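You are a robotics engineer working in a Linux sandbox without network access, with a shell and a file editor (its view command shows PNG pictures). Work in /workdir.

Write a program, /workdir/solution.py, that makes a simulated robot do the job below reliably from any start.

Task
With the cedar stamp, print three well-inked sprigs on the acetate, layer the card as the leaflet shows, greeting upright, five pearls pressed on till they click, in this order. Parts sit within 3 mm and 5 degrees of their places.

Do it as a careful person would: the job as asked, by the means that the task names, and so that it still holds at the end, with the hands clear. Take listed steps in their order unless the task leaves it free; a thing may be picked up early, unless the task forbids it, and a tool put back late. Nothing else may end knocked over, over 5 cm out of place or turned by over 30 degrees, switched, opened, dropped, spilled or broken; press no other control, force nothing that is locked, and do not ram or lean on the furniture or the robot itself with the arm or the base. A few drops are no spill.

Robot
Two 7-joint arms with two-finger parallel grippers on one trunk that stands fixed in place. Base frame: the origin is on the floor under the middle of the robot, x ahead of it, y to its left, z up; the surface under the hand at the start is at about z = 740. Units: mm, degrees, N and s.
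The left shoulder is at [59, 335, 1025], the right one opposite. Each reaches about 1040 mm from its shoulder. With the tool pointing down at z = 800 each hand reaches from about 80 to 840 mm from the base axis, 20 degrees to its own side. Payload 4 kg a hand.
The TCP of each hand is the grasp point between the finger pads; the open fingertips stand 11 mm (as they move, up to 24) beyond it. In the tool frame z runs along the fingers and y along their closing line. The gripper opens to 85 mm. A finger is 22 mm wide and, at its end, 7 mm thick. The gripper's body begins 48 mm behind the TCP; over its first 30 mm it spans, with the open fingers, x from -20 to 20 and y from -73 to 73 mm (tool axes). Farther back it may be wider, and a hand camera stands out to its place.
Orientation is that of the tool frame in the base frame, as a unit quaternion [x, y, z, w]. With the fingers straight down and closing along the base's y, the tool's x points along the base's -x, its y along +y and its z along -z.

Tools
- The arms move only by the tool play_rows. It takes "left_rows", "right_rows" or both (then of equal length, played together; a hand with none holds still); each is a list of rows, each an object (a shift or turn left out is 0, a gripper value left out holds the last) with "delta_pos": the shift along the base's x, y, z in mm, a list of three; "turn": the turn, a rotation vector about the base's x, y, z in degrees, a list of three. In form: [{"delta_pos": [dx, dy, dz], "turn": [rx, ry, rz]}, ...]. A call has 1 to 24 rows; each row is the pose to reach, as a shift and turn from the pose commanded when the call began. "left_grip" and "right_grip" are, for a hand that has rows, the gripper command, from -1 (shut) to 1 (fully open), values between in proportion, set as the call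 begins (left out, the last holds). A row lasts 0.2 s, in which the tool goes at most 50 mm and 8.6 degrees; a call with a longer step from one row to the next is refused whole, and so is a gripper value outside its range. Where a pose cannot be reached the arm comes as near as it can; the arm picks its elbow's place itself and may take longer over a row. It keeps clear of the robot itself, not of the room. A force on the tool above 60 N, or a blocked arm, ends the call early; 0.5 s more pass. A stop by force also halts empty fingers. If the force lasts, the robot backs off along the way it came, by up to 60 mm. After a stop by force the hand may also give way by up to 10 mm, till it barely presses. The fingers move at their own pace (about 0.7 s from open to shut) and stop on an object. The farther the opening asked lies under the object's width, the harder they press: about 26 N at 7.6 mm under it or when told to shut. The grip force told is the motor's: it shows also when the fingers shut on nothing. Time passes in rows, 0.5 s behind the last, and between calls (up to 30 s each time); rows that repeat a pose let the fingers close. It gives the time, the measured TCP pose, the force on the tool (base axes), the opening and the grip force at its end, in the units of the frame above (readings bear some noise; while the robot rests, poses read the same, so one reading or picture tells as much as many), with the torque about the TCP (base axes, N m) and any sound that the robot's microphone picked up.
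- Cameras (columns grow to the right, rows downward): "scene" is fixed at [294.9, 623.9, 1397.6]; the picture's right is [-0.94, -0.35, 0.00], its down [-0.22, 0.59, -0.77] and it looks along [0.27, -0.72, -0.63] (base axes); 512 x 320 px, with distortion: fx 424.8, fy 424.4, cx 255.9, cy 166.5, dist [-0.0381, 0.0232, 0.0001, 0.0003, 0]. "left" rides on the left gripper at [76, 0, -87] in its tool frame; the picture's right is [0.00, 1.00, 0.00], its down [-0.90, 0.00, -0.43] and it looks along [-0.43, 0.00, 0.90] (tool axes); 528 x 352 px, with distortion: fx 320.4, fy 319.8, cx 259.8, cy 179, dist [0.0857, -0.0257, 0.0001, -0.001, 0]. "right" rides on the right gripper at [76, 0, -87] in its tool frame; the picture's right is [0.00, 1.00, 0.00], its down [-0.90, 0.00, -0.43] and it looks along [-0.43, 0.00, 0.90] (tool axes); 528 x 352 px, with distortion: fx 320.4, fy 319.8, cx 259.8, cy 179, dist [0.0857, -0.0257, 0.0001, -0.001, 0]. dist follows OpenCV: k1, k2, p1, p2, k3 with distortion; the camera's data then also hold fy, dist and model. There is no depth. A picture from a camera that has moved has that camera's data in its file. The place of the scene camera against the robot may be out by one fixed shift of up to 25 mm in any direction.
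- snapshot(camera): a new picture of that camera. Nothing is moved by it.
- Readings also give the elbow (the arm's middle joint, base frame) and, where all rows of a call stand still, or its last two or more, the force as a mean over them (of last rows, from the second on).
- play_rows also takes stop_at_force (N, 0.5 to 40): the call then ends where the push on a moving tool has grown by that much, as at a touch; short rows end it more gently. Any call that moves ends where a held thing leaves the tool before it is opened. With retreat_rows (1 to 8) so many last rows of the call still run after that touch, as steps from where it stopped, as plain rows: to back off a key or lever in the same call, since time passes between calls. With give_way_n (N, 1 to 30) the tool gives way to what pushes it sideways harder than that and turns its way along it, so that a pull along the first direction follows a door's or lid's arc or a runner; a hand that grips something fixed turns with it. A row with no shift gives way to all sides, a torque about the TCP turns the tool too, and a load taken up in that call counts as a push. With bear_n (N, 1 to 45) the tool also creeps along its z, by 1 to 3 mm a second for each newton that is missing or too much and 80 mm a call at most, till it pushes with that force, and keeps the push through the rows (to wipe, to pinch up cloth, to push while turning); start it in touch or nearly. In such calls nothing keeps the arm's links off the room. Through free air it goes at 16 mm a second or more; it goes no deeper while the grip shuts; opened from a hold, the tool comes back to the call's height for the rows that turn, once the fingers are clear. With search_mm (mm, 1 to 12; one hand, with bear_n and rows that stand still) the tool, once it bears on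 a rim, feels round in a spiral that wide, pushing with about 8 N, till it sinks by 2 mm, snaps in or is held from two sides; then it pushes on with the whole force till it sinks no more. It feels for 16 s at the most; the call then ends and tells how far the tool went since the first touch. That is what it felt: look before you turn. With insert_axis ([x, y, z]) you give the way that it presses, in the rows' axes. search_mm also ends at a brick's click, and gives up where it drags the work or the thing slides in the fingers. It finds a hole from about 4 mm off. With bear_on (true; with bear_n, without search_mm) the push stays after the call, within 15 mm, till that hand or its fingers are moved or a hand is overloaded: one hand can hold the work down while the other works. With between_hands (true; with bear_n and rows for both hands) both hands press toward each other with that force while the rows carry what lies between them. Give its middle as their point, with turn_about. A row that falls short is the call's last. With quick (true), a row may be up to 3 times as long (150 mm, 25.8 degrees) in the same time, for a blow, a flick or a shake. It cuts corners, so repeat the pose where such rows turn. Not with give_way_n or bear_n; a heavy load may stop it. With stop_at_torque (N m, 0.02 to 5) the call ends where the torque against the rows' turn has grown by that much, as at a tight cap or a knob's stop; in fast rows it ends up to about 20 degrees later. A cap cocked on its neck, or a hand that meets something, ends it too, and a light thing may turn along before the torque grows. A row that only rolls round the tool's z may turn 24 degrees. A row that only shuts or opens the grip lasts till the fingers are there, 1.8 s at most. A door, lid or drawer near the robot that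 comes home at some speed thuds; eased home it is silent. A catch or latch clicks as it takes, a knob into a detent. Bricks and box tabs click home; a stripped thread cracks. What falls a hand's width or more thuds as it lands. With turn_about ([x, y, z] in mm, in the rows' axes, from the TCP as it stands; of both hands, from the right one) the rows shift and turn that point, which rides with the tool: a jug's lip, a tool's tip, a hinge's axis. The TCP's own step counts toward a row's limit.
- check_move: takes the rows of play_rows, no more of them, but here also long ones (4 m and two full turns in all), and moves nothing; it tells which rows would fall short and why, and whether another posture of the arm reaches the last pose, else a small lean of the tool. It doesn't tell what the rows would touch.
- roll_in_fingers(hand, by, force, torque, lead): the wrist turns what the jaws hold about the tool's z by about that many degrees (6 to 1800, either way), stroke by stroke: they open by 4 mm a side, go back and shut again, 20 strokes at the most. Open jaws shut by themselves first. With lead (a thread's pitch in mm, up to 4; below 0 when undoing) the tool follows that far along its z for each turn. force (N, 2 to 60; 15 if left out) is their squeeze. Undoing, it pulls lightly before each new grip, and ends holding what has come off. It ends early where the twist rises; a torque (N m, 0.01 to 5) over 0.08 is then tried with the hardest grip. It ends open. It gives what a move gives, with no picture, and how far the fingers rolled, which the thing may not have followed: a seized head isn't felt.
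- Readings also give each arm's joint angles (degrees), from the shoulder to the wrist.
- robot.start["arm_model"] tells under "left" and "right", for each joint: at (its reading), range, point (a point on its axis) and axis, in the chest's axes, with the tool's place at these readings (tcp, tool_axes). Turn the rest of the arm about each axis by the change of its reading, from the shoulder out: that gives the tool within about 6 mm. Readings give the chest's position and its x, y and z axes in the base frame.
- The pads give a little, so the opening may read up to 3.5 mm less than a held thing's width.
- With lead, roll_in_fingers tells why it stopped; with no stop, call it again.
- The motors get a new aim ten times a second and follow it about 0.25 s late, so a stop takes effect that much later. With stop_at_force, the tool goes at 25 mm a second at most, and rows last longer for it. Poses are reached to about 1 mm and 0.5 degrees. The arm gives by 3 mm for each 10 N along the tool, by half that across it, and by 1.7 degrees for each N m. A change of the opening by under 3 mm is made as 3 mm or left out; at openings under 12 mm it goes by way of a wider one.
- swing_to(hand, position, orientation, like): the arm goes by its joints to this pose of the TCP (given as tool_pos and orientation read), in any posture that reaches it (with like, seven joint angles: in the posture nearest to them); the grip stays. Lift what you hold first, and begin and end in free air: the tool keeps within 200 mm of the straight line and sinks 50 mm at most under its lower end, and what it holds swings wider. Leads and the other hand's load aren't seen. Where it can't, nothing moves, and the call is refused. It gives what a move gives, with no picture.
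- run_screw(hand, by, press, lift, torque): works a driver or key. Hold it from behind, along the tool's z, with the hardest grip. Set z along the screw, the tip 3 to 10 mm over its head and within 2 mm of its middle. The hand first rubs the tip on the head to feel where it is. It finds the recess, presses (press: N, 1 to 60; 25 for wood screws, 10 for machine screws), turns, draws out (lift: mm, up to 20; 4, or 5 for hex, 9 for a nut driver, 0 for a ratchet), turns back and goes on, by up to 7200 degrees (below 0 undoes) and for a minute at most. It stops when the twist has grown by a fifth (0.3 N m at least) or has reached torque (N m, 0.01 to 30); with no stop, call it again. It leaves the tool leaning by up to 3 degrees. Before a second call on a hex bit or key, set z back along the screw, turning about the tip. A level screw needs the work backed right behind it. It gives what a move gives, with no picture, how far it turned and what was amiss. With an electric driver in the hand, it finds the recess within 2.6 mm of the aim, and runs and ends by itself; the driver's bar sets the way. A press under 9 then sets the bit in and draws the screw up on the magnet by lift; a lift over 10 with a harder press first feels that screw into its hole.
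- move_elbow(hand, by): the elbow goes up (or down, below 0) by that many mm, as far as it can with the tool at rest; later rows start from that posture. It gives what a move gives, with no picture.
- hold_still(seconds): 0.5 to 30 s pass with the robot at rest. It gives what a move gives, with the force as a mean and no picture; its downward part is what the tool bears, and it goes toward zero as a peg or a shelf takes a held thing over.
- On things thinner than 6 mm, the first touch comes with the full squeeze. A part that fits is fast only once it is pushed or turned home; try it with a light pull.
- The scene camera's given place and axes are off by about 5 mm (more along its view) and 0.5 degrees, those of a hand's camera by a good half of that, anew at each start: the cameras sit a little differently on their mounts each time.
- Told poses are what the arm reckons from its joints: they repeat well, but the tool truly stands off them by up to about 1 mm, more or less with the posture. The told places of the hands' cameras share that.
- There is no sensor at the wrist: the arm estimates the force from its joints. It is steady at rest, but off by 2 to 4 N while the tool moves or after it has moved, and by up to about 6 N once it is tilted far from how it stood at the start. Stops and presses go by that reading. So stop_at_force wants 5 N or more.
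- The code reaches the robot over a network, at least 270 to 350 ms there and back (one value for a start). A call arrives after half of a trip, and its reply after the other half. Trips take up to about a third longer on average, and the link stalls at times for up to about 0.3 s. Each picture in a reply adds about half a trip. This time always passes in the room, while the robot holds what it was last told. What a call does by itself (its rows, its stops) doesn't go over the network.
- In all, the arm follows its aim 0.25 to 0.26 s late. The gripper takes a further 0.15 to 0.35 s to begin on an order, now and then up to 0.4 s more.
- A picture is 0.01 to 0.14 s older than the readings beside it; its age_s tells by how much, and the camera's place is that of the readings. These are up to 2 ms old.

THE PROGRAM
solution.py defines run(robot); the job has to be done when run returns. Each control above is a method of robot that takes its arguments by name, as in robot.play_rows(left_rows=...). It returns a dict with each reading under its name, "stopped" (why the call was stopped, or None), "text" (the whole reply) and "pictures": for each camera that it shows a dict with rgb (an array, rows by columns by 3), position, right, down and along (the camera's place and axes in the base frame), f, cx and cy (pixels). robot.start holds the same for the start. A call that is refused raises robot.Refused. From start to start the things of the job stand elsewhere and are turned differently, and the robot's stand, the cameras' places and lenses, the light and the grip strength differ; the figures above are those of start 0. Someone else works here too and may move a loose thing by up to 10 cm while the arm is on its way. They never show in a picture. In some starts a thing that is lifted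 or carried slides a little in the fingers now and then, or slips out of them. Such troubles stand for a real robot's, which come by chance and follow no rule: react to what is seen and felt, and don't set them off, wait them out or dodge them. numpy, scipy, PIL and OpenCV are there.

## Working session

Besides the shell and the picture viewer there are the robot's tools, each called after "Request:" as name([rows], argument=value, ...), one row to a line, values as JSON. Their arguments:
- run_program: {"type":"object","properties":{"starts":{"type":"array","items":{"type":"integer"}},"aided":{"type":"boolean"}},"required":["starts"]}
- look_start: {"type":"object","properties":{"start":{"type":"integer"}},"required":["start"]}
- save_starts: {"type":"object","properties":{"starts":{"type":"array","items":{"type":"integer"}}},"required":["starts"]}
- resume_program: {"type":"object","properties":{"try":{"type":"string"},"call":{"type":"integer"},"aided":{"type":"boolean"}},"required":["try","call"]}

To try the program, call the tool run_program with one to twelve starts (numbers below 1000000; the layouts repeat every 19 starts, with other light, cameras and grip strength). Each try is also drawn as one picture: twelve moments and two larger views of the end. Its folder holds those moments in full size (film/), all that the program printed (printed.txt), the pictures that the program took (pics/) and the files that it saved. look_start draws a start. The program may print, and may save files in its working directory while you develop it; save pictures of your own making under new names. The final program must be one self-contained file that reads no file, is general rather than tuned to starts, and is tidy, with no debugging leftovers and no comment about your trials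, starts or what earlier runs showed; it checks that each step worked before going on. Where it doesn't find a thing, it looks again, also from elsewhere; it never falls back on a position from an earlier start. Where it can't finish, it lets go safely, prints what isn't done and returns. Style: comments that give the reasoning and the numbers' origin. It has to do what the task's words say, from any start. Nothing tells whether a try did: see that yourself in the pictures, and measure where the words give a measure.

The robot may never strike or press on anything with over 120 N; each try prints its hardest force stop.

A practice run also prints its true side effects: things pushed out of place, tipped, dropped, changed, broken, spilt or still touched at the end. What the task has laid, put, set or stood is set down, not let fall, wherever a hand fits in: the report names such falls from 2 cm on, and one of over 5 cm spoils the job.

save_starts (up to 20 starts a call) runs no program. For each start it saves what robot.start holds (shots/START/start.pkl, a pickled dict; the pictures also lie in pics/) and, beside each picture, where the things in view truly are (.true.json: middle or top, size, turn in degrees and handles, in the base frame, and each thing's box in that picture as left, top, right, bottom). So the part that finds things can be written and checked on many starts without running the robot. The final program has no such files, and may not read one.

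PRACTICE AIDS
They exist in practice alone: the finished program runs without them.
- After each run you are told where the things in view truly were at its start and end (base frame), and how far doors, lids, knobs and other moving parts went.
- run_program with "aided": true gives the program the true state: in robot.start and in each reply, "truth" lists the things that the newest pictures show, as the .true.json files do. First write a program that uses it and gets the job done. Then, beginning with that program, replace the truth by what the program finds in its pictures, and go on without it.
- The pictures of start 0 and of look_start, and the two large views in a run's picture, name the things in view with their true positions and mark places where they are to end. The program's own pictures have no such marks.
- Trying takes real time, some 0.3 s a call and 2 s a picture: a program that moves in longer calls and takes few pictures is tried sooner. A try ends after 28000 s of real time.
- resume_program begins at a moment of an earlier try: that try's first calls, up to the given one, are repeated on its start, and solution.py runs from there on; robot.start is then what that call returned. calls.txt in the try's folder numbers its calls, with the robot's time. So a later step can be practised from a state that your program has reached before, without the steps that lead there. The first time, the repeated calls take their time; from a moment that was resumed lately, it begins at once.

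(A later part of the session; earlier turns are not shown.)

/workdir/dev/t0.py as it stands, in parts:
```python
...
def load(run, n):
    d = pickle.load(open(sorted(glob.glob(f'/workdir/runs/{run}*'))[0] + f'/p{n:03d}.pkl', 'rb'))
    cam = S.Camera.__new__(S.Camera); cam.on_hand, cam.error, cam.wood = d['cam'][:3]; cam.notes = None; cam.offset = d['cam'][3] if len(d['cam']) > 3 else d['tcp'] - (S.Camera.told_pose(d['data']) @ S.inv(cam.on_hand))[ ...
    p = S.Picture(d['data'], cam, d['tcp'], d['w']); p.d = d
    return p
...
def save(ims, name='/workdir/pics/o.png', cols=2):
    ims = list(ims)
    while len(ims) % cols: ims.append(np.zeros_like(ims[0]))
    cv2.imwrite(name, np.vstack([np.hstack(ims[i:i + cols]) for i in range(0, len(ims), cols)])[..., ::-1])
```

```bash
cd /workdir; cat src/c.py
```

```text
# ---------------------------------------------------------------- the things

# Sizes were measured in calibrated pictures, heights by touch.
BOARD_THICK, RAIL_HIGH, CARD_THICK = 6, 9, 5
PEGS = [(x, y) for x in (-56, 56) for y in (56, -56)]
PEG_RADIUS, HOLE_RADIUS = 3.0, 3.75
SHOULDER, PIN_TOP = 23, 31  # above the card: there a peg narrows to a pin, and the pin ends
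PEARL_RADIUS, PEARL_HIGH = 8, 16
# The sprig's pairs of twigs: root on the stem, reach to the side, rise towards the tip.
SPRIG_TWIGS = [(-10.2, 10.6, 7.1), (-5.7, 11.5, 9.0), (-0.9, 9.4, 9.6), (3.6, 6.4, 8.5), (7.3, 2.9, 7.1)]

# Colours as ranges of (lightness, red over green, green over blue) against the wood.
GOLD = (-2, 2), (-0.2, 0.4), (0.3, 3)
RED = (-2, 1), (0.28, 3), (-1, 0.3)
GREEN = (-1.4, 0.2), (-1.5, -0.3), (-0.06, 0.6)
WHITE = (-0.15, 2), (-0.22, 0.0), (-0.5, -0.07)
PAPER = (-0.5, 0.4), (-0.16, -0.035), (-0.01, 0.18)
DARK = (-4, -0.6), (-0.7, 0.1), (-0.6, 0.6)
UP = np.array([0.0, 0.0, 1.0])


def likeness(colours, ranges):
    """1 inside the ranges, 0 outside, with a soft border."""
    low, high = np.array(ranges).T
    return np.clip(0.5 + np.minimum(colours - low, high - colours) / [0.2, 0.05, 0.06], 0, 1).prod(-1)


# An outline is an array of samples, each (point, direction out of the material, tangent).

def box_outline(half_x, half_y, outward=1):
    samples = []
    for normal, far, half in (((1, 0, 0), half_x, half_y), ((0, 1, 0), half_y, half_x),
                              ((-1, 0, 0), half_x, half_y), ((0, -1, 0), half_y, half_x)):
        normal, tangent = np.array(normal), np.cross(UP, normal)
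        for along in np.linspace(2 - half, half - 2, int(min(half, 20 + half / 4))):
            samples.append((far * normal + along * tangent, outward * normal, tangent))
    return np.array(samples, float)


def arc_outline(centre, radius, first, second, span, count, outward=1):
    """A circle's arc in the plane of two unit vectors, up to span degrees each side of the first."""
    angles = np.radians(np.linspace(-span, span, count))[:, None]
    radial = np.cos(angles) * first + np.sin(angles) * second
    tangent = np.cos(angles) * second - np.sin(angles) * first
    return np.stack([centre + radius * radial, outward * radial, tangent], 1)


def post_outline(foot, radius, height, eye):
    """Both flanks and the foot of an upright cylinder, as an eye sees them."""
    toward = (eye - foot) * [1, 1, 0] + 1e-6
    toward /= norm(toward)
    side = np.cross(UP, toward)
    left, right = ([(foot + sign * radius * side + z * UP, sign * side, UP)
                    for z in np.linspace(1, height - 1, 8)] for sign in (1, -1))
    arc = arc_outline(foot, radius, toward if eye[2] > foot[2] else -toward, side, 80, 14)
    arc[:, 1] -= UP
    return np.concatenate([right[::-1], arc, left])


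@dataclass(frozen=True)
class Slab:
    """A flat thing with a rectangular top."""
    name: str
    half_x: float
    half_y: float
    thick: float
    colour: tuple
    period: int           # the turn after which it looks the same
    holes: tuple = ()
    window: float = 0     # half the width of a frame's opening
    squash: float = 0     # how much narrower it gets in the fingers
    marks: tuple = ()     # patches (x, y, half x, half y, colour channel, least step from the plain face)

    @property
    def rim_colour(self):
        return self.colour

    @property
    def width(self):
        """What the fingers span: the narrow way across, or one rim of a frame."""
        return self.half_x - self.window if self.window else 2 * min(self.half_x, self.half_y)

    def face(self, points, margin=0.0):
        inside = in_box(points, 0, 0, self.half_x + margin, self.half_y + margin)
        return inside & ~in_box(points, 0, 0, self.window - margin, self.window - margin) if self.window else inside

    def outline(self, eye):
        pieces = [box_outline(self.half_x, self.half_y)]
        if self.window:
            pieces.append(box_outline(self.window, self.window, -1))
        pieces += [arc_outline((x, y, 0), HOLE_RADIUS, *np.eye(3)[:2], 171, 20, -1) for x, y in self.holes]
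        return np.concatenate(pieces)


class Card(Slab):
    """The card back. Its paper hardly differs from the wood, so its pegs are its outline."""

    rim_colour = GOLD

    def outline(self, eye):
        # Blur lifts a dark peg's foot: by parallax the paper lies 0.3 mm under it.
        return np.concatenate([post_outline(np.array([x, y, 0.3]), PEG_RADIUS, SHOULDER - 2, eye)
                               for x, y in PEGS])


class Pearl(Slab):
    """A cylinder under a half sphere. Its flanks mirror the board and look a little thin."""

    def face(self, points, margin=0.0):
        return norm(points[..., :2], axis=-1) <= PEARL_RADIUS + margin

    def outline(self, eye):
        middle = -PEARL_RADIUS * UP
        ray = (middle - eye) / norm(middle - eye)
        crown = UP - ray[2] * ray + 1e-6
        crown /= norm(crown)
        return np.concatenate([post_outline(-PEARL_HIGH * UP, PEARL_RADIUS - 0.2, PEARL_HIGH - PEARL_RADIUS, eye),
                               arc_outline(middle, PEARL_RADIUS, crown, np.cross(ray, crown), 85, 18)])


def holes_at(x):
    return (x, 56), (x, -56)


CARD = Card("card back", 67.5, 67.5, CARD_THICK, PAPER, 90)
GREEN_BAND = Slab("green band", 15, 67.5, 5, GREEN, 360, holes_at(3.5))
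RED_BAND = Slab("red band", 21, 67.5, 5, RED, 360, holes_at(-9.5))
WINDOW = Slab("acetate window", 67.5, 67.5, 9, WHITE, 90, tuple(PEGS), 47.25)
GOLD_FRAME = Slab("gold frame", 67.5, 67.5, 4, GOLD, 90, tuple(PEGS), 47.25)
HOLLY = Slab("holly band", 11.5, 67.5, 4, WHITE, 180, holes_at(0), squash=0.7,
             marks=((0, 25, 3, 8, 1, -0.15), (0, -25, 3, 8, 1, -0.15)))  # two green leaves
GREETING = Slab("greeting band", 11.5, 67.5, 4, WHITE, 360, holes_at(0),
                marks=((-1, 47, 2, 1, 0, -0.2), (-2, 0, 4, 37, 1, 0.04)))  # dark tree on the left, red words
BLANK = Slab("blank band", 11.5, 67.5, 4, WHITE, 180, holes_at(0))  # either of these two, face down
STAMP = Slab("stamp", 20, 18, 23.7, (), 360)
PAD = Slab("ink pad", 34, 48, 5, DARK, 180)  # the tin, which is its outline; the felt stands on that
PEARL = Pearl("pearl", PEARL_RADIUS, PEARL_RADIUS, PEARL_HIGH, RED, 1)
# A toppled pearl, dome towards -x, in a level frame on top of the middle of its flank.
ON_ITS_SIDE = pose(-3, 0, -PEARL_RADIUS, pitch=-90) @ pose(z=PEARL_RADIUS)


@dataclass(eq=False)
class Thing:
    shape: Slab
    frame: np.ndarray     # where it was last seen
    known: bool = False
    fallen: bool = False  # it may lean, or lie on top of something
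    home: np.ndarray = None  # where it was first taken from

    @property
    def toppled(self):
        return tilt_of(self.frame) > 60

    @property
    def footing(self):
        """Its pose, but for a toppled pearl the level frame on its flank."""
        return self.frame @ inv(ON_ITS_SIDE) if self.toppled else self.frame


# ---------------------------------------------------------------- fitting

def crest(before, at, after):
    """Where a parabola through three samples peaks, from the middle one."""
    return np.clip((after - before) / (2 * (2 * at - before - after) + 1e-9), -0.5, 0.5)


def find_edges(picture, frame, shape, reach):
    """Where the picture has edges within reach mm of a shape's outline.

    Returns the outline's points, their edge pixels, the edges' normals, and how many
    samples were in view. Of several edges, the one with the thing's own colour just
    inside it wins, which tells a top face's rim from its side's foot and its shadow.
    """
    eye = carry(inv(frame), picture.eye[:3, 3])
    outline = shape.outline(eye)
    if shape.holes:  # the upper side of a leaning layer is lit like its top, so the far rim is what shows
        lit = (outline[:, 1] @ frame[2, :3] > 0.35) & (((eye - outline[:, 0]) * outline[:, 1]).sum(1) > 0)
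        outline[lit, 0, 2] -= shape.thick
    points, outward, tangent = carry(frame, outline[:, 0]), *np.moveaxis(outline[:, 1:] @ frame[:3, :3].T, 1, 0)
    pixels, inner = picture.project(points), picture.project(points - 2 * outward)
    normals = (picture.project(points + 0.1 * tangent) - pixels)[:, ::-1] * [1, -1]
    normals *= (np.sign((normals * (pixels - inner)).sum(1)) / (norm(normals, axis=1) + 1e-9))[:, None]
    width = max(2.0, reach * picture.focal[0] / norm(frame[:3, 3] - picture.eye[:3, 3]))
    steps = np.arange(-int(2 * width) - 6, int(2 * width) + 7) / 2
    tracks = pixels[:, None] + steps[:, None] * normals[:, None]
    clear = picture.at(picture.clear, tracks) > 0
    seen = clear[:, abs(steps) <= 2].all(1)
    if seen.sum() < 10:
        return outline[:0, 0], pixels[:0], normals[:0], 0
    tracks, clear, normals = tracks[seen], clear[seen], normals[seen]
    behind = np.roll(picture.colours_at(tracks)[0], 5, axis=1)
    if reach > 2 and shape.rim_colour:
        alike = likeness(behind, shape.rim_colour)
    else:  # with the outline nearly in place, the thing's colour can be read on the spot
        own = median_filter(picture.colours_at(inner[seen])[0], (11, 1), mode="nearest")
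        alike = np.exp(-0.5 * (((behind - own[:, None]) / [0.35, 0.15, 0.15]) ** 2).sum(2))
    rgb = picture.at(picture.rgb, tracks)
    slope = norm(gaussian_filter1d(rgb, 1.2, 1, order=1), axis=2) / (rgb.mean((1, 2))[:, None] + 30)
    peak = (slope >= np.roll(slope, 1, 1)) & (slope > np.roll(slope, -1, 1)) & (slope > 0.012)  # over the grain
    score = peak * clear * (abs(steps) <= width) * np.sqrt(slope) * np.exp(-0.5 * (steps / width) ** 2) * (0.03 + alike)
    rows, best = np.arange(len(score)), score.argmax(1).clip(1, len(steps) - 2)
    between = crest(*(slope[rows, best + k] for k in (-1, 0, 1))) / 2
    found = score[rows, best] > 0
    hits = tracks[rows, best] + between[:, None] * normals
    return outline[seen, 0][found], hits[found], normals[found], int(seen.sum())


def edge_misfit(picture, frame, edges, eye=None):
    points, hits, normals, _ = edges
    return ((picture.project(carry(frame, points), eye) - hits) * normals).sum(1)


@dataclass
class Fit:
    frame: np.ndarray
    match: float  # share of the features in view that lie where the pose says
    seen: float   # share of the features that is in view


def fit_outline(pictures, shape, guess, spread, reaches=(5, 3, 1.5, 1), pivot=np.eye(4)):
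    """The pose near a guess at which a shape's outline lies on the pictures' edges.

    spread is how far the guess may be out, along and about the axes of a pivot on the thing.
    Blur makes a bright thing look a little too wide, and so too near; that width is a seventh
    unknown (pixels).
    """
    before, after = guess @ pivot, inv(pivot)

    def frame(x):
        return before @ from_vector(x) @ after

    def misfit(x):
        return np.concatenate([edge_misfit(p, frame(x), found) for p, found in zip(pictures, edges)]) + x[6]

    x = np.zeros(7)
    for reach in reaches:
        edges = [find_edges(picture, frame(x), shape, reach) for picture in pictures]
        seen = sum(found[3] for found in edges)
        if not seen:
            return Fit(guess, 0.0, 0.0)
        x = least_squares(misfit, lambda x: x / [*spread, 0.3], x, 0.5 * reach)
    match = (abs(misfit(x)) < 0.9 * reaches[-1]).sum() / seen
    return Fit(frame(x), match, seen / len(pictures) / len(shape.outline(UP)))


def calibrate(pictures, fits, height):
    """Finds a camera's mounting error from fits of the pegs seen from several sides.

    Returns the card's fit, with the match of the worst view. The card's height is given,
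    as the views cannot tell it from the camera's.
    """
    camera, card = pictures[0].camera, levelled(fits[0].frame, height)
    edges = [find_edges(picture, fit.frame, CARD, 1) for picture, fit in zip(pictures, fits)]
    spread = [4, 4, 4, 0.6, 0.6, 0.6, 9, 9, 9]  # twice the mounts' told scatter; the card is free

    def misfits(x):
        frame = card @ pose(x[6], x[7], 0, x[8])
        mount = camera.on_hand @ from_vector(x[:6])
        return [edge_misfit(picture, frame, found, picture.hand @ mount) for picture, found in zip(pictures, edges)]

    camera.learn_offset(pictures)
    x = np.r_[camera.error, 0, 0, 0]
    for noise in (20, 3, 0.5):
        x = least_squares(lambda x: np.concatenate(misfits(x)), lambda x: x / spread, x, noise)
    camera.error = x[:6]
    match = min((abs(errors) < 1.5).sum() / max(found[3], 1) for errors, found in zip(misfits(x), edges))
    return Fit(card @ pose(x[6], x[7], 0, x[8]), match, 1.0)


# ---------------------------------------------------------------- searching

def sprig(points, width):
    """The sprig, tip towards +x, drawn with lines of that width: 1 on a line, 0 off it."""
    t = np.linspace(0, 1, 60)[:, None]
    lines = [np.hstack([30.9 * t - 15.9, 0 * t])]
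    lines += [np.hstack([root + rise * t ** 1.5, reach * t]) for root, reach, rise in SPRIG_TWIGS]
    folded = np.stack([points[..., 0], abs(points[..., 1])], -1)
    return np.exp(-0.5 * (cKDTree(np.vstack(lines)).query(folded)[0] / width) ** 2).astype(np.float32)


def detail(image, seen, fine, coarse):
    """What is left of an image between two blurs (pixels): lines without light and shade."""
    seen = seen.astype(np.float32)
    fine, coarse = (cv2.GaussianBlur(image * seen, (0, 0), s) / (cv2.GaussianBlur(seen, (0, 0), s) + 1e-3)
                    for s in (fine, coarse))
    return (fine - coarse) * seen


class Pattern:
    """A drawing on a thing's top. Small patches of it are found in a picture one by one,
    so that it may be partly hidden."""

    STEP = 0.35  # about a pixel of a close picture

    def __init__(self, points, image, patch):
        self.points, self.image, self.half = points, image, int(patch / 2 / self.STEP)
        inner = np.zeros(image.shape, np.uint8)
        inner[self.half:-self.half, self.half:-self.half] = 1
        spots = cv2.goodFeaturesToTrack(image, 150, 0.03, self.half * 0.7, mask=inner, blockSize=self.half)
        self.spots = [] if spots is None else spots[:, 0, ::-1].astype(int)

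    @classmethod
    def learn(cls, pictures, frames, half_x, half_y, patch):
        points = grid(half_x, half_y, cls.STEP)
        views = [cls.lines(picture, carry(frame, points)) for picture, frame in zip(pictures, frames)]
        return cls(points, np.mean([lines for lines, _ in views], 0), patch)

    @staticmethod
    def lines(picture, points):
        colours, seen = picture.colours(points)
        return detail(colours[..., 0], seen, 0.7, 6), seen

    def find_patches(self, picture, frame, reach):
        """The drawing's points, the pixels where they were found, and how many were in view."""
        slack = int(reach / self.STEP) + 1
        half_x, half_y = self.points[-1, -1, :2] + (slack + 0.5) * self.STEP
        view, seen = self.lines(picture, carry(frame, grid(half_x, half_y, self.STEP)))
        points, moves, count = [], [], 0
        for i, j in self.spots:
            top, left, size = i - self.half, j - self.half, 2 * self.half + 1
            area = np.s_[top:top + size + 2 * slack, left:left + size + 2 * slack]
            if seen[area].mean() < 0.9:
                continue
            count += 1
            scores = cv2.matchTemplate(view[area], self.image[top:top + size, left:left + size], cv2.TM_CCOEFF_NORMED)
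            a, b = np.unravel_index(scores.argmax(), scores.shape)
            if scores[a, b] > 0.55 and 0 < a < 2 * slack and 0 < b < 2 * slack:
                points.append(self.points[i, j])
                peak = a + crest(*scores[a - 1:a + 2, b]), b + crest(*scores[a, b - 1:b + 2])
                moves.append((peak[0] - slack, peak[1] - slack, 0))
        points, moves = np.reshape(points, (-1, 3)), np.reshape(moves, (-1, 3))
        return points, picture.project(carry(frame, points + moves * self.STEP)), count

    def fit(self, pictures, guess, spread, reaches=(3, 1.2)):
        def misfit(x):
            return np.concatenate([(picture.project(carry(guess @ from_vector(x), points)) - hits).ravel()
                                   for picture, (points, hits, _) in zip(pictures, found)])

        x = np.zeros(6)
        for reach in reaches:
            found = [self.find_patches(picture, guess @ from_vector(x), reach) for picture in pictures]
            if sum(len(points) for points, _, _ in found) < 5:
                return Fit(guess, 0.0, 0.0)
            for noise in (reach, 0.3):
                x = least_squares(misfit, lambda x: x / spread, x, noise)
        good = (norm(misfit(x).reshape(-1, 2), axis=1) < 1).sum()
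        in_view = sum(count for _, _, count in found)
        return Fit(guess @ from_vector(x), good / in_view, good / len(pictures) / len(self.spots))


@functools.cache
def drawn_sprig():
    points = grid(18, 15, Pattern.STEP)
    return Pattern(points, detail(-sprig(points, 0.6), np.ones(points.shape[:2]), 0.7, 6), 11)


@functools.cache
def templates(shape):
    """(grid step, [(yaw, template)]) for a shape at every turn that looks different."""
    if shape is STAMP:
        points = grid(14, 14, 1)  # within the top at any turn
        drawings = [(yaw, -sprig(carry(pose(yaw=-yaw), points), 0.9)) for yaw in range(0, 360, 6)]
        return 1, [(yaw, detail(drawn, np.ones_like(drawn), 0.3, 2.5)) for yaw, drawn in drawings]
    step = 1 if shape is PEARL else 2
    radius = np.hypot(shape.half_x, shape.half_y) + 10
    turned = []
    for yaw in range(0, min(shape.period, 180), 3):
        points = carry(pose(yaw=-yaw), grid(radius, radius, step))
        face, ring = shape.face(points), shape.face(points, 9) & ~shape.face(points, 4)
        turned.append((yaw, (face / face.sum() - ring / ring.sum()).astype(np.float32)))
    return step, turned


def candidates(picture, shape, height, count):
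    """Rough poses at a height, best first, anywhere in a picture.

    A place scores where the shape's face has its colour and the ring round it has not.
    The stamp is as pale as the board, so it is told by the sprig drawn on its top.
    """
    step, turned = templates(shape)
    margin = len(turned[0][1]) // 2
    span = 1.2 * (picture.eye[2, 3] - height) + margin * step  # as far as the lens sees from up there
    points = grid(span, span, step) + (*picture.hand[:2, 3], height)
    colours, seen = picture.colours(points)
    if not seen.any():
        return []
    box = tuple(slice(max(ks.min() - margin, 0), ks.max() + margin + 1) for ks in np.nonzero(seen))
    points, colours, seen = points[box], colours[box], seen[box]
    if min(seen.shape) <= 2 * margin:
        return []
    if shape is STAMP:  # hard edges are clipped, and noise keeps blank places from matching by chance
        evidence = detail(colours[..., 0], seen, 0.6, 2.5).clip(-0.1, 0.1)
        evidence = evidence + np.random.default_rng(0).normal(0, 0.01, seen.shape)
        method = cv2.TM_CCOEFF_NORMED
    else:
        evidence, method = np.where(seen, likeness(colours, shape.colour), 0.2), cv2.TM_CCORR
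    scores = np.array([cv2.matchTemplate(evidence.astype(np.float32), t, method) for _, t in turned])
    best, yaws, found = scores.max(0), scores.argmax(0), []
    while len(found) < count and best.max() > 0.3:
        i, j = np.unravel_index(best.argmax(), best.shape)
        found.append(pose(*points[i + margin, j + margin], turned[yaws[i, j]][0]))
        cv2.circle(best, (int(j), int(i)), int(max(min(shape.half_x, 25) + 6, shape.half_y / 2) / step), 0, -1)
    return found


def marks_shown(picture, shape, frame):
    """Whether a band bears its own decoration, the right way round, or none if it is to be blank."""
    def patch(x, y, half_x, half_y):
        colours, seen = picture.colours(carry(frame @ pose(x, y), grid(half_x, half_y, 0.5)))
        return colours[seen] if seen.mean() > 0.5 else np.full((1, 3), np.nan)

    if shape is BLANK:
        return patch(0, 0, 6, 40)[:, 1].std() < 0.02
    for x, y, half_x, half_y, channel, least in shape.marks:
        plain = np.median(np.vstack([patch(side, y, 0.5, half_y + 4) for side in (-9, 9)]), 0)
        if not (patch(x, y, half_x, half_y).mean(0) - plain)[channel] / least >= 1:
            return False
    return True


def shows_print(picture, frame):
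    """Whether there is a whole sprig on the film. Wet ink may shine, so its lightness tells
    nothing, but each quarter of a print is at least 0.025 cooler in hue than the wood beside it."""
    points = grid(19, 16, 0.5)
    colours, seen = picture.colours(carry(frame, points))
    warmth = colours[..., 1] + colours[..., 2]
    on, off = sprig(points, 1) > 0.5, sprig(points, 2) < 0.3
    quarters = [seen & in_box(points, x, y, 10, 10) for x in (-10, 10) for y in (-10, 10)]
    return all((on & part).any() and warmth[on & part].mean() < np.median(warmth[off & part]) - 0.012
               for part in quarters)


def colour_share(picture, shape, points):
    colours, shown = picture.colours(points)
    return likeness(colours[shown], shape.colour).sum() / max(shown.sum(), 1)


def refine(pictures, shape, guess, seen=0.6, fallen=False):
    """The fit of a resting thing near a guess, or None if the pictures do not bear it out."""
    picture, least = pictures[-1], 0.72
    if shape is STAMP:
        spread = [4, 4, 5, 8, 8, 6] if fallen else [4, 4, 0.3, 0.2, 0.2, 6]
        fit = drawn_sprig().fit(pictures, guess, spread, (2.2, 1.2))
        return fit if fit.seen > 0.45 else None
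    if shape is PEARL and tilt_of(guess) > 60:
        # It may as well be wedged at any angle, so little more is asked than a red lump of its size.
        fit = fit_outline(pictures, shape, guess, [5, 5, 3, 0.1, 0.1, 20], (4, 2.5, 1.5, 1), inv(ON_ITS_SIDE))
        least = 0.3
        if colour_share(picture, shape, carry(fit.frame @ inv(ON_ITS_SIDE), grid(4, 5, 1, -PEARL_RADIUS))) < 0.6:
            return None
    elif shape is PEARL:  # too small to show its height; a fold of red cloth can match three quarters of it
        fit = fit_outline(pictures, shape, guess, [5, 5, 0.3, 0.1, 0.1, 0.1], (4, 2.5, 1.5, 1))
        least = least if fallen else 0.85
    elif shape is PAD:  # black on black: its edges do not show its height
        fit, least = fit_outline(pictures, shape, guess, [8, 8, 0.5, 0.3, 0.3, 5], (5, 3, 2)), 0.6
        fit.match *= colour_share(picture, shape, carry(fit.frame, grid(shape.half_x - 3, shape.half_y - 3, 3)))
    else:
        fit = fit_outline(pictures, shape, guess, [8, 8, 10, 8, 8, 5] if fallen else [8, 8, 6, 3, 3, 5])
    return fit if fit.match > least and fit.seen > seen and marks_shown(picture, shape, fit.frame) else None


def guesses(picture, shape, rough, floor, fallen):
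    """Yields the poses in which a thing may lie at a place in a picture, the likeliest first."""
    if shape is PEARL:  # the place is that of its middle
        upright = shifted(picture.at_height(rough, floor + PEARL_RADIUS), z=PEARL_RADIUS)
        yield upright
        for yaw in range(0, 360, 30) if fallen else ():
            yield upright @ pose(yaw=yaw) @ pose(2) @ ON_ITS_SIDE
        return
    if shape is CARD:  # its pegs are so thin that a guess must be good to 3 mm
        for x, y in itertools.product((0, -4, 4), repeat=2):
            yield shifted(picture.at_height(rough, floor + shape.thick), x, y)
        return
    ways = [pose()]  # their z lifts the guess along the line of sight
    if fallen:  # on top of something, or on an edge of it
        leans = (0, 0), (0, 14), (0, -14), (14, 0), (-14, 0)
        ways = [pose(0, 0, lift, 0, *lean) for lean in leans for lift in (0, 12, 24)]
        if shape.holes and not shape.window:  # a band propped against pegs, whose rough place is less sure
            ways += [pose(side * x, y, 12, 0, side * 45) for y in (0, -6, 6) for x in (0, 3) for side in (1, -1)]
    top = floor + shape.thick + (RAIL_HIGH / 2 if shape.holes else 0)
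    for way, turn in itertools.product(ways, (0, 180) if shape.period == 360 and shape.holes else (0,)):
        yield picture.at_height(rough, top + way[2, 3]) @ pose(yaw=turn) @ shifted(way, z=-way[2, 3])


def recognise(picture, thing, floor, seen=0.6):
    """Yields the fits of a thing in a picture, best first.

    floor(point) is the height of what lies under a point. Of the turns that look alike,
    a fit has the one nearest to the last pose's.
    """
    shape = thing.shape
    height = floor(thing.frame[:3, 3]) + (PEARL_RADIUS if shape is PEARL else shape.thick + 3)
    for rough in candidates(picture, shape, height, 12 if shape is PEARL else 6):
        fits = []
        for guess in guesses(picture, shape, rough, floor(rough[:3, 3]), thing.fallen):
            fits += filter(None, [refine([picture], shape, guess, seen, thing.fallen)])
            if fits and fits[-1].match > 0.95 and shape is not PEARL:
                break
        if fits:
            fit = max(fits, key=lambda fit: fit.match)
            if tilt_of(fit.frame) < 60:
                turns = round(wrap(yaw_of(thing.footing) - yaw_of(fit.frame)) / shape.period)
                fit.frame = fit.frame @ pose(yaw=turns * shape.period)
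            yield fit
```

```bash
cd /workdir; sed -n '480,612p' runs/062_start131/calls.txt | cut -c1-170
```

```text
480 890.7 s play_rows
481 897.0 s play_rows
482 898.1 s play_rows
483 898.4 s snapshot
484 901.9 s play_rows
485 902.2 s snapshot
486 903.5 s play_rows
487 907.0 s play_rows
488 909.4 s play_rows
489 910.8 s play_rows
490 912.2 s play_rows
491 917.6 s play_rows
492 920.6 s play_rows
493 921.6 s play_rows
494 922.0 s snapshot
495 924.4 s play_rows
496 925.4 s play_rows
497 926.5 s play_rows
498 927.7 s play_rows
499 928.7 s play_rows
500 929.8 s play_rows
501 934.9 s play_rows
502 939.3 s play_rows
503 941.2 s play_rows
504 942.8 s play_rows
505 943.9 s play_rows
506 950.1 s play_rows
507 950.4 s snapshot
508 954.1 s play_rows
509 954.5 s snapshot
510 955.7 s play_rows
511 959.2 s play_rows
512 960.6 s play_rows
513 962.1 s play_rows
514 963.3 s play_rows
515 966.1 s play_rows
516 967.9 s play_rows
517 968.2 s snapshot
518 970.8 s play_rows
519 971.9 s play_rows
520 972.9 s play_rows
521 974.0 s play_rows
522 975.0 s play_rows
523 979.6 s play_rows
524 984.1 s play_rows
525 986.4 s play_rows
526 988.0 s play_rows
527 989.2 s play_rows
528 994.3 s play_rows
529 999.3 s play_rows
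530 999.6 s snapshot
531 1001.9 s play_rows
532 1005.5 s play_rows
533 1008.9 s play_rows
534 1009.3 s snapshot
535 1014.2 s play_rows
536 1018.3 s play_rows
537 1018.6 s snapshot
538 1020.1 s play_rows
539 1024.3 s play_rows
540 1028.5 s play_rows
541 1028.8 s snapshot
542 1033.9 s play_rows
543 1038.8 s play_rows
544 1039.1 s snapshot
545 1040.6 s play_rows
546 1044.8 s play_rows
547 1049.0 s play_rows
548 1049.3 s snapshot
549 1054.3 s play_rows
550 1059.1 s play_rows
551 1059.5 s snapshot
552 1060.9 s play_rows
553 1065.1 s play_rows
554 1069.3 s play_rows
555 1069.7 s snapshot
556 1073.8 s play_rows
557 1078.0 s play_rows
558 1078.3 s snapshot
559 1080.6 s play_rows
560 1084.8 s play_rows
561 1088.2 s play_rows
562 1088.6 s snapshot
563 1093.4 s play_rows
564 1098.2 s play_rows
565 1098.5 s snapshot
566 1100.7 s play_rows
567 1104.3 s play_rows
568 1108.6 s play_rows
569 1109.0 s snapshot
570 1113.1 s play_rows
571 1117.1 s play_rows
572 1117.5 s snapshot
573 1119.1 s play_rows
574 1122.7 s play_rows
575 1126.1 s play_rows
576 1126.5 s snapshot
577 1131.3 s play_rows
578 1136.1 s play_rows
579 1136.5 s snapshot
580 1138.7 s play_rows
581 1142.9 s play_rows
582 1147.1 s play_rows
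583 1147.5 s snapshot
584 1152.2 s play_rows
585 1157.0 s play_rows
586 1157.4 s snapshot
587 1159.6 s play_rows
588 1163.8 s play_rows
589 1168.0 s play_rows
590 1168.4 s snapshot
591 1173.2 s play_rows
592 1178.0 s play_rows
593 1178.3 s snapshot
594 1180.5 s play_rows
595 1184.8 s play_rows
596 1189.0 s play_rows
597 1189.3 s snapshot
598 1194.1 s play_rows
599 1198.3 s play_rows
600 1198.7 s snapshot
601 1200.9 s play_rows
602 1204.5 s play_rows
603 1208.7 s play_rows
604 1209.1 s snapshot
605 1213.9 s play_rows
606 1217.9 s play_rows
607 1218.3 s snapshot
608 1219.7 s play_rows
609 1223.9 s play_rows
610 1227.1 s play_rows
611 1227.4 s snapshot
612 1230.2 s play_rows
```

View /workdir/runs/062_start131/film.png

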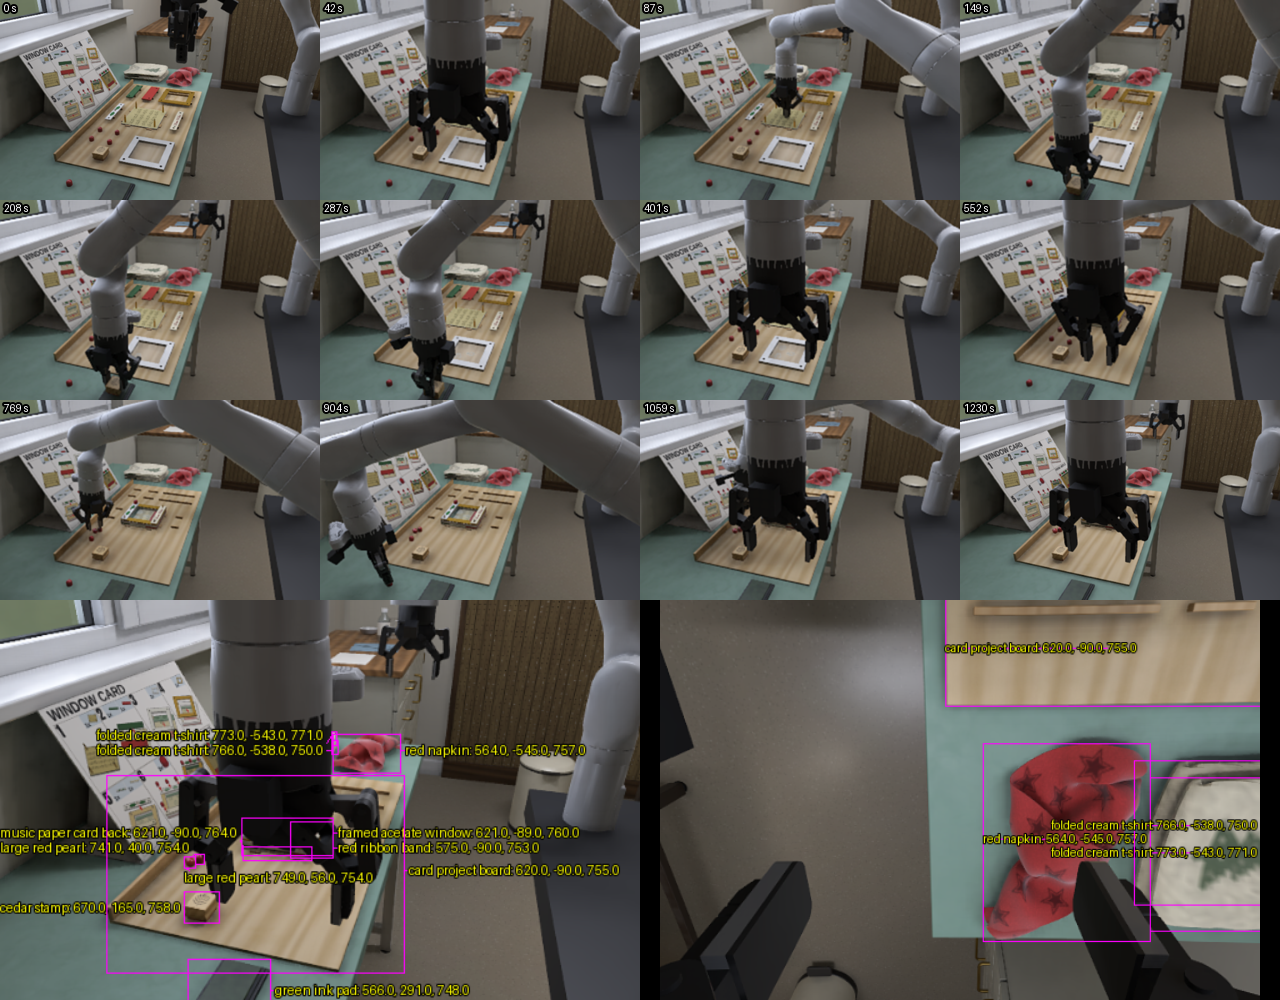

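```bash
cd /workdir; cat dev/t69.py; cat dev/t0.py; cat dev/hook.py; cat build.sh; python - <<'E'
from PIL import Image
import json
names=['561_left','569_left','582_right','587_left','590_right','594_left']
im=Image.new('RGB',(528*3,352*2))
for k,n in enumerate(names):
    im.paste(Image.open(f'runs/062_start131/pics/{n}.png'),(528*(k%3),352*(k//3)))
    j=json.load(open(f'runs/062_start131/pics/{n}.json')); print(n,j['position'])
im.save('pics/o.png')
E
```

```text
"""Print montage for clean runs: the last picture from right over the window before the layers."""
from t0 import *
import json,re,sys
def pic(f):
    d=json.load(open(f)); d['rgb']=cv2.imread(f[:-4]+'png')[...,::-1].copy()
    cam=S.Camera.__new__(S.Camera); cam.on_hand=np.eye(4); cam.error=np.zeros(6); cam.offset=np.zeros(3)
    p=S.Picture.__new__(S.Picture); p.camera=cam; p.told=S.Camera.told_pose(d); p.focal=np.array([d['f'],d['fy']]); p.centre=np.array([d['cx'],d['cy']]); p.lens=d['dist']; p.raw=d['rgb']
    return p
ims=[]
for d in sorted(glob.glob('/workdir/runs/'+sys.argv[1]+'_*')):
    fs=sorted(f for f in glob.glob(d+'/pics/*.json') if 'scene' not in f and int(f.split('/')[-1][:3])>60)
    best=None
    for f in fs:
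        j=json.load(open(f)); P=np.array(j['position']); A=np.array(j['along'])
        if 910<P[2]<924 and A[2]<-0.89:
            h=np.array([A[0],A[1],0]); h/=np.linalg.norm(h); tcp=P+76*h
            if 430<tcp[0]<650 and tcp[1]>20: best=f,tcp; break
    if not best: print(d,'none'); continue
    f,tcp=best; p=pic(f); g=S.grid(52,52,0.33)[::-1,::-1]
    im=p.at(p.raw,p.project(g+[tcp[0],tcp[1],747])).copy(); print(d[14:],f[-14:],tcp)
    cv2.putText(im,d.split('start')[-1],(4,16),0,0.6,(255,0,0),2); ims.append(im)
save(ims,cols=4)
import sys, pickle, types, glob, numpy as np, cv2
np.set_printoptions(suppress=True, precision=2, linewidth=200)
S = types.ModuleType('S'); sys.modules['S'] = S
exec(compile(''.join(open(f).read() for f in sorted(glob.glob('/workdir/src/[a-g].py'))), 'S', 'exec'), S.__dict__)
SH = {s.name: s for s in vars(S).values() if isinstance(s, S.Slab)}
def load(run, n):
    d = pickle.load(open(sorted(glob.glob(f'/workdir/runs/{run}*'))[0] + f'/p{n:03d}.pkl', 'rb'))
    cam = S.Camera.__new__(S.Camera); cam.on_hand, cam.error, cam.wood = d['cam'][:3]; cam.notes = None; cam.offset = d['cam'][3] if len(d['cam']) > 3 else d['tcp'] - (S.Camera.told_pose(d['data']) @ S.inv(cam.on_hand))[:3, 3]
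    p = S.Picture(d['data'], cam, d['tcp'], d['w']); p.d = d
    return p
def v(T): return np.r_[T[:3, 3], S.Rotation.from_matrix(T[:3, :3]).as_euler('ZYX', degrees=True)]
def draw(p, items=(), sc=2, clear=False):
    im = cv2.resize(p.d['data']['rgb'], None, fx=sc, fy=sc, interpolation=cv2.INTER_CUBIC).copy()
    if clear:
        m = cv2.resize(p.clear, None, fx=sc, fy=sc, interpolation=cv2.INTER_NEAREST) == 0
        im[m] = im[m] * 0.6 + np.array([0, 0, 90])
    for shape, T, col in items:
        o = shape.outline(S.carry(S.inv(T), p.eye[:3, 3]))
        for q in p.project(S.carry(T, o[:, 0])): cv2.circle(im, tuple(np.round((q + .5) * sc - .5).astype(int).tolist()), 1, col, -1)
    return im
def save(ims, name='/workdir/pics/o.png', cols=2):
    ims = list(ims)
    while len(ims) % cols: ims.append(np.zeros_like(ims[0]))
    cv2.imwrite(name, np.vstack([np.hstack(ims[i:i + cols]) for i in range(0, len(ims), cols)])[..., ::-1])


# ======================= development wrapper
import pickle as _pk, time as _time, traceback as _tb
import warnings; warnings.simplefilter('ignore', UserWarning)
np.set_printoptions(suppress=True, precision=2, linewidth=200)
_log = open('dev.log', 'w'); _st = {'n': 0, 'truth': None, 'calls': 0, 'clock': 0}
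def _L(*a): print(f"[{_st['calls']} t{_st['clock']:.0f}]", *a, file=_log, flush=True)
_KEY = {'blank band':' band','card back':'card back','green band':'green spacer','red band':'red ribbon','acetate window':'acetate','gold frame':'gold','holly band':'holly','greeting band':'greeting','stamp':'stamp','ink pad':'ink pad','pearl':'pearl'}
def _tr(shape, T):
    c = [t for t in _st['truth'] or [] if _KEY[shape.name] in t['name']]
    if not c: return ''
    t = min(c, key=lambda t: norm(np.array(t['centre'][:2]) - T[:2, 3]))
    return f"TRUE {t['centre']} y{t['yaw']+90} t{t['tilt']} z{t['foot_top_z']}"
class _R:
    def __init__(s, r): s.r = r; s.start = r.start; s.Refused = r.Refused
    def __getattr__(s, k):
        def f(**kw):
            o = getattr(s.r, k)(**kw); _st['calls'] += 1
            if o.get('truth'): _st['truth'] = o['truth']
            _st['clock'] = o.get('clock', _st['clock']); _st['o'] = o
            if k == 'play_rows':
                h = 'left' if 'left_rows' in kw else 'right'
                ex = [l[:150] for l in o['text'].split('\n') if not l.startswith(('left_', 'right_', 'chest', 'clock')) and 'joints allow' not in l]
                _L('  .', h[0], len(kw[h + '_rows']), {a: b for a, b in kw.items() if 'rows' not in a} or '', o[h + '_tool_pos'], 'F', o[h + '_contact_force'], 'w', o[h + '_grip_width'], o[h + '_finger_force'], 'J7', o[h + '_joint angles'][6], ex or '')
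            return o
        return f
_look = Arm.look
def _look2(s):
    p = _look(s); _st['n'] += 1
    _pk.dump({'data': _st['o']['pictures'][s.name], 'arm': s.name, 'tcp': s.pose[:3, 3], 'w': s.opening, 'cam': (s.camera.on_hand, s.camera.error, s.camera.wood, s.camera.offset), 'held': s.held and s.held.shape.name, 'hold': s.hold, 'truth': _st['o'].get('truth'), 'card': _st['job'].card.frame, 'things': [(t.shape.name, t.frame, t.known, t.fallen) for t in _st['job'].things]}, open(f"p{_st['n']:03d}.pkl", 'wb'))
    _L('look', _st['n'], s.name); return p
Arm.look = _look2
def _wrap(cls, name, after):
    g = getattr(cls, name)
    def f(s, *a, **k):
        r = g(s, *a, **k); m = after(s, r, *a, **k)
        if m: _L(name, m)
        return r
    setattr(cls, name, f)
_last = {}
def _keep(name, owner=None):
    g = getattr(owner, name) if owner else globals()[name]
    def f(*a, **k):
        r = g(*a, **k); _last[name] = r; _last['n' + name] = _last.get('n' + name, 0) + 1; return r
    setattr(owner, name, f) if owner else globals().__setitem__(name, f)
_keep('fit_outline'); _keep('fit', Pattern)
def _q(n): f = _last.get(n); return f'm{f.match:.2f} s{f.seen:.2f}' if f else ''
def _v(T): return np.r_[T[:3, 3], Rotation.from_matrix(T[:3, :3]).as_euler('ZYX', degrees=True)]
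_wrap(Job, 'get_bearings', lambda s, r: str([(t.shape.name) for t in s.things if not t.known]) + ' unknown')
_wrap(Job, 'view_from', lambda s, r, *a: None)
_wrap(Job, 'spot', lambda s, r, th, p, *a: (r or a) and f"{th.shape.name} {r} {_v(th.frame)} {_q('fit' if th.shape is STAMP else 'fit_outline')} {_tr(th.shape, th.frame)}")
_wrap(Job, 'calibrate_on_card', lambda s, r, arm: f"{arm.name} err {arm.camera.error} card {_v(s.card.frame)} wood {np.exp(arm.camera.wood)} spots {len(arm.camera.notes.spots)}")
_wrap(Job, 'track_card', lambda s, r, p: f"{r} {_v(s.card.frame)} {_q('fit')} {_tr(CARD, s.card.frame)}")
_wrap(Job, 'measure_hold', lambda s, r, arm, p: f"{arm.held.shape.name} {r} {_v(arm.hold)} {_q('fit' if arm.held.shape is STAMP else 'fit_outline')} n{_last.get('nfit_outline')} at {_v(p.hand @ arm.hold)[:4]} {_tr(arm.held.shape, p.hand @ arm.hold)}")
_wrap(Job, 'plan', lambda s, r, th, c, m=False: None)
_wrap(Job, 'pick', lambda s, r, th, c: f"{th.shape.name} {r.arm.name} cost {r.cost:.1f} open {r.opening} hold {_v(r.arm.hold)} sq {r.arm.squeeze} goal {_v(r.goals[0]) if r.goals else ''}")
_wrap(Job, 'look_closer', lambda s, r, th, ps: f"{th.shape.name} {r} {_v(th.frame)} {_q('fit' if th.shape is STAMP else 'fit_outline')} {_tr(th.shape, th.frame)}")
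_wrap(Job, 'is_seated', lambda s, r, p, th, pl: f"{th.shape.name} {r} {_v(inv(s.card.frame @ pl) @ th.frame)} {_q('fit_outline')} {_tr(th.shape, th.frame)}")
for _n in ('hangs_level', 'thread', 'press_pearl', 'ink', 'press_sprig', 'learn_label', 'close_on'): _wrap(Job, _n, lambda s, r, *a: f"=> {r}")
_wrap(Job, 'push_clear', lambda s, r, th, lim: f'PUSH {r} {lim:.1f} {_v(th.frame)}')
_wrap(Job, 'turn_over', lambda s, r, th: f'TURNED {_v(th.frame)} {_tr(th.shape, th.frame)}')
_SH = {s.name: s for s in list(globals().values()) if isinstance(s, Slab)}
class _P(_pk.Pickler):
    def persistent_id(s, o): return o.name if isinstance(o, Slab) and _SH.get(o.name) is o else 'robot' if isinstance(o, _R) else 'refused' if isinstance(o, type) and issubclass(o, Exception) else ('class', o.__name__) if isinstance(o, type) and globals().get(o.__name__) is o and o.__module__ == Job.__module__ else None
_srch = Job.search
def _search2(s, th):
    if th.fallen: _P(open(f"job{_st['calls']:04d}.pkl", 'wb')).dump(s)
    return _srch(s, th)
Job.search = _search2
def _resume(robot, path):
    class U(_pk.Unpickler):
        def persistent_load(s, k): return robot if k == 'robot' else robot.Refused if k == 'refused' else globals()[k[1]] if isinstance(k, tuple) else _SH[k]
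    J = _st['job'] = U(open(path, 'rb')).load(); [a.read(robot.start) for a in J.arms]
    return J
_wrap(Job, 'search', lambda s, r, th: 'SEARCHED ' + th.shape.name)
_sp = shows_print
def shows_print(picture, frame):
    points = grid(19, 16, 0.5); colours, seen = picture.colours(carry(frame, points)); w = colours[..., 1] + colours[..., 2]
    qs = [seen & in_box(points, x, y, 10, 10) for x in (-10, 10) for y in (-10, 10)]
    r = _sp(picture, frame); _L('print', r, seen.mean(), 100 * np.array([w[q & (sprig(points, 1) > 0.5)].mean() - np.median(w[q & (sprig(points, 2) < 0.3)]) for q in qs])); return r
_wrap(Arm, 'settle', lambda s, r, *a, **k: not r and '=> False')
_wrap(Job, 'put_down', lambda s, r, arm, T, *a: f'PUT DOWN {_v(T)}')
_init = Job.__init__
def _init2(s, r): _st['job'] = s; _init(s, r)
Job.__init__ = _init2
_DROP = {}; _dropped = {}; _rng = np.random.default_rng()
_play = Arm.play
def _play2(s, frames, opening=None, guard=None):
    if s.held and not guard and opening is None and s.held.shape.name in _DROP and gap(s.pose, frames[-1])[0] > 8:
        p, most = _DROP[s.held.shape.name]
        hit = np.nonzero(_rng.random(len(frames)) < p)[0]
        if len(hit) and _dropped.get(id(s.held), 0) < most:
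            _dropped[id(s.held)] = _dropped.get(id(s.held), 0) + 1; k = int(hit[0]); t = s.held
            if k > 1: _play(s, frames[:k - 1])
            try: _play(s, frames[max(k - 1, 0):k + 2], s.opening + 5); _play(s, [s.pose])
            finally: _L('FORCED DROP', t.shape.name, _v(s.pose @ s.hold))
    return _play(s, frames, opening, guard)
Arm.play = _play2
_run = run
def run(robot):
    try: _run(_R(robot))
    except Exception: _L(_tb.format_exc()); raise
    _L('END cpu', _time.process_time())
_wrap(Job, 'look_past_stamp', lambda s, r, arm, th: f'{th.shape.name} moved {r:.2f}')
#!/bin/sh
cd /workdir; cat src/[a-g].py > solution.py
[ "$1" = dev ] && cat dev/hook.py >> solution.py
python -c "import ast;ast.parse(open('solution.py').read())" && wc -l solution.py
561_left [790.9, 66.4, 888.7]
569_left [623.3, -130.9, 916.5]
582_right [771.8, 71.0, 933.7]
587_left [619.2, -57.7, 1012.3]
590_right [772.1, 72.0, 933.1]
594_left [618.5, -56.3, 1013.3]
```

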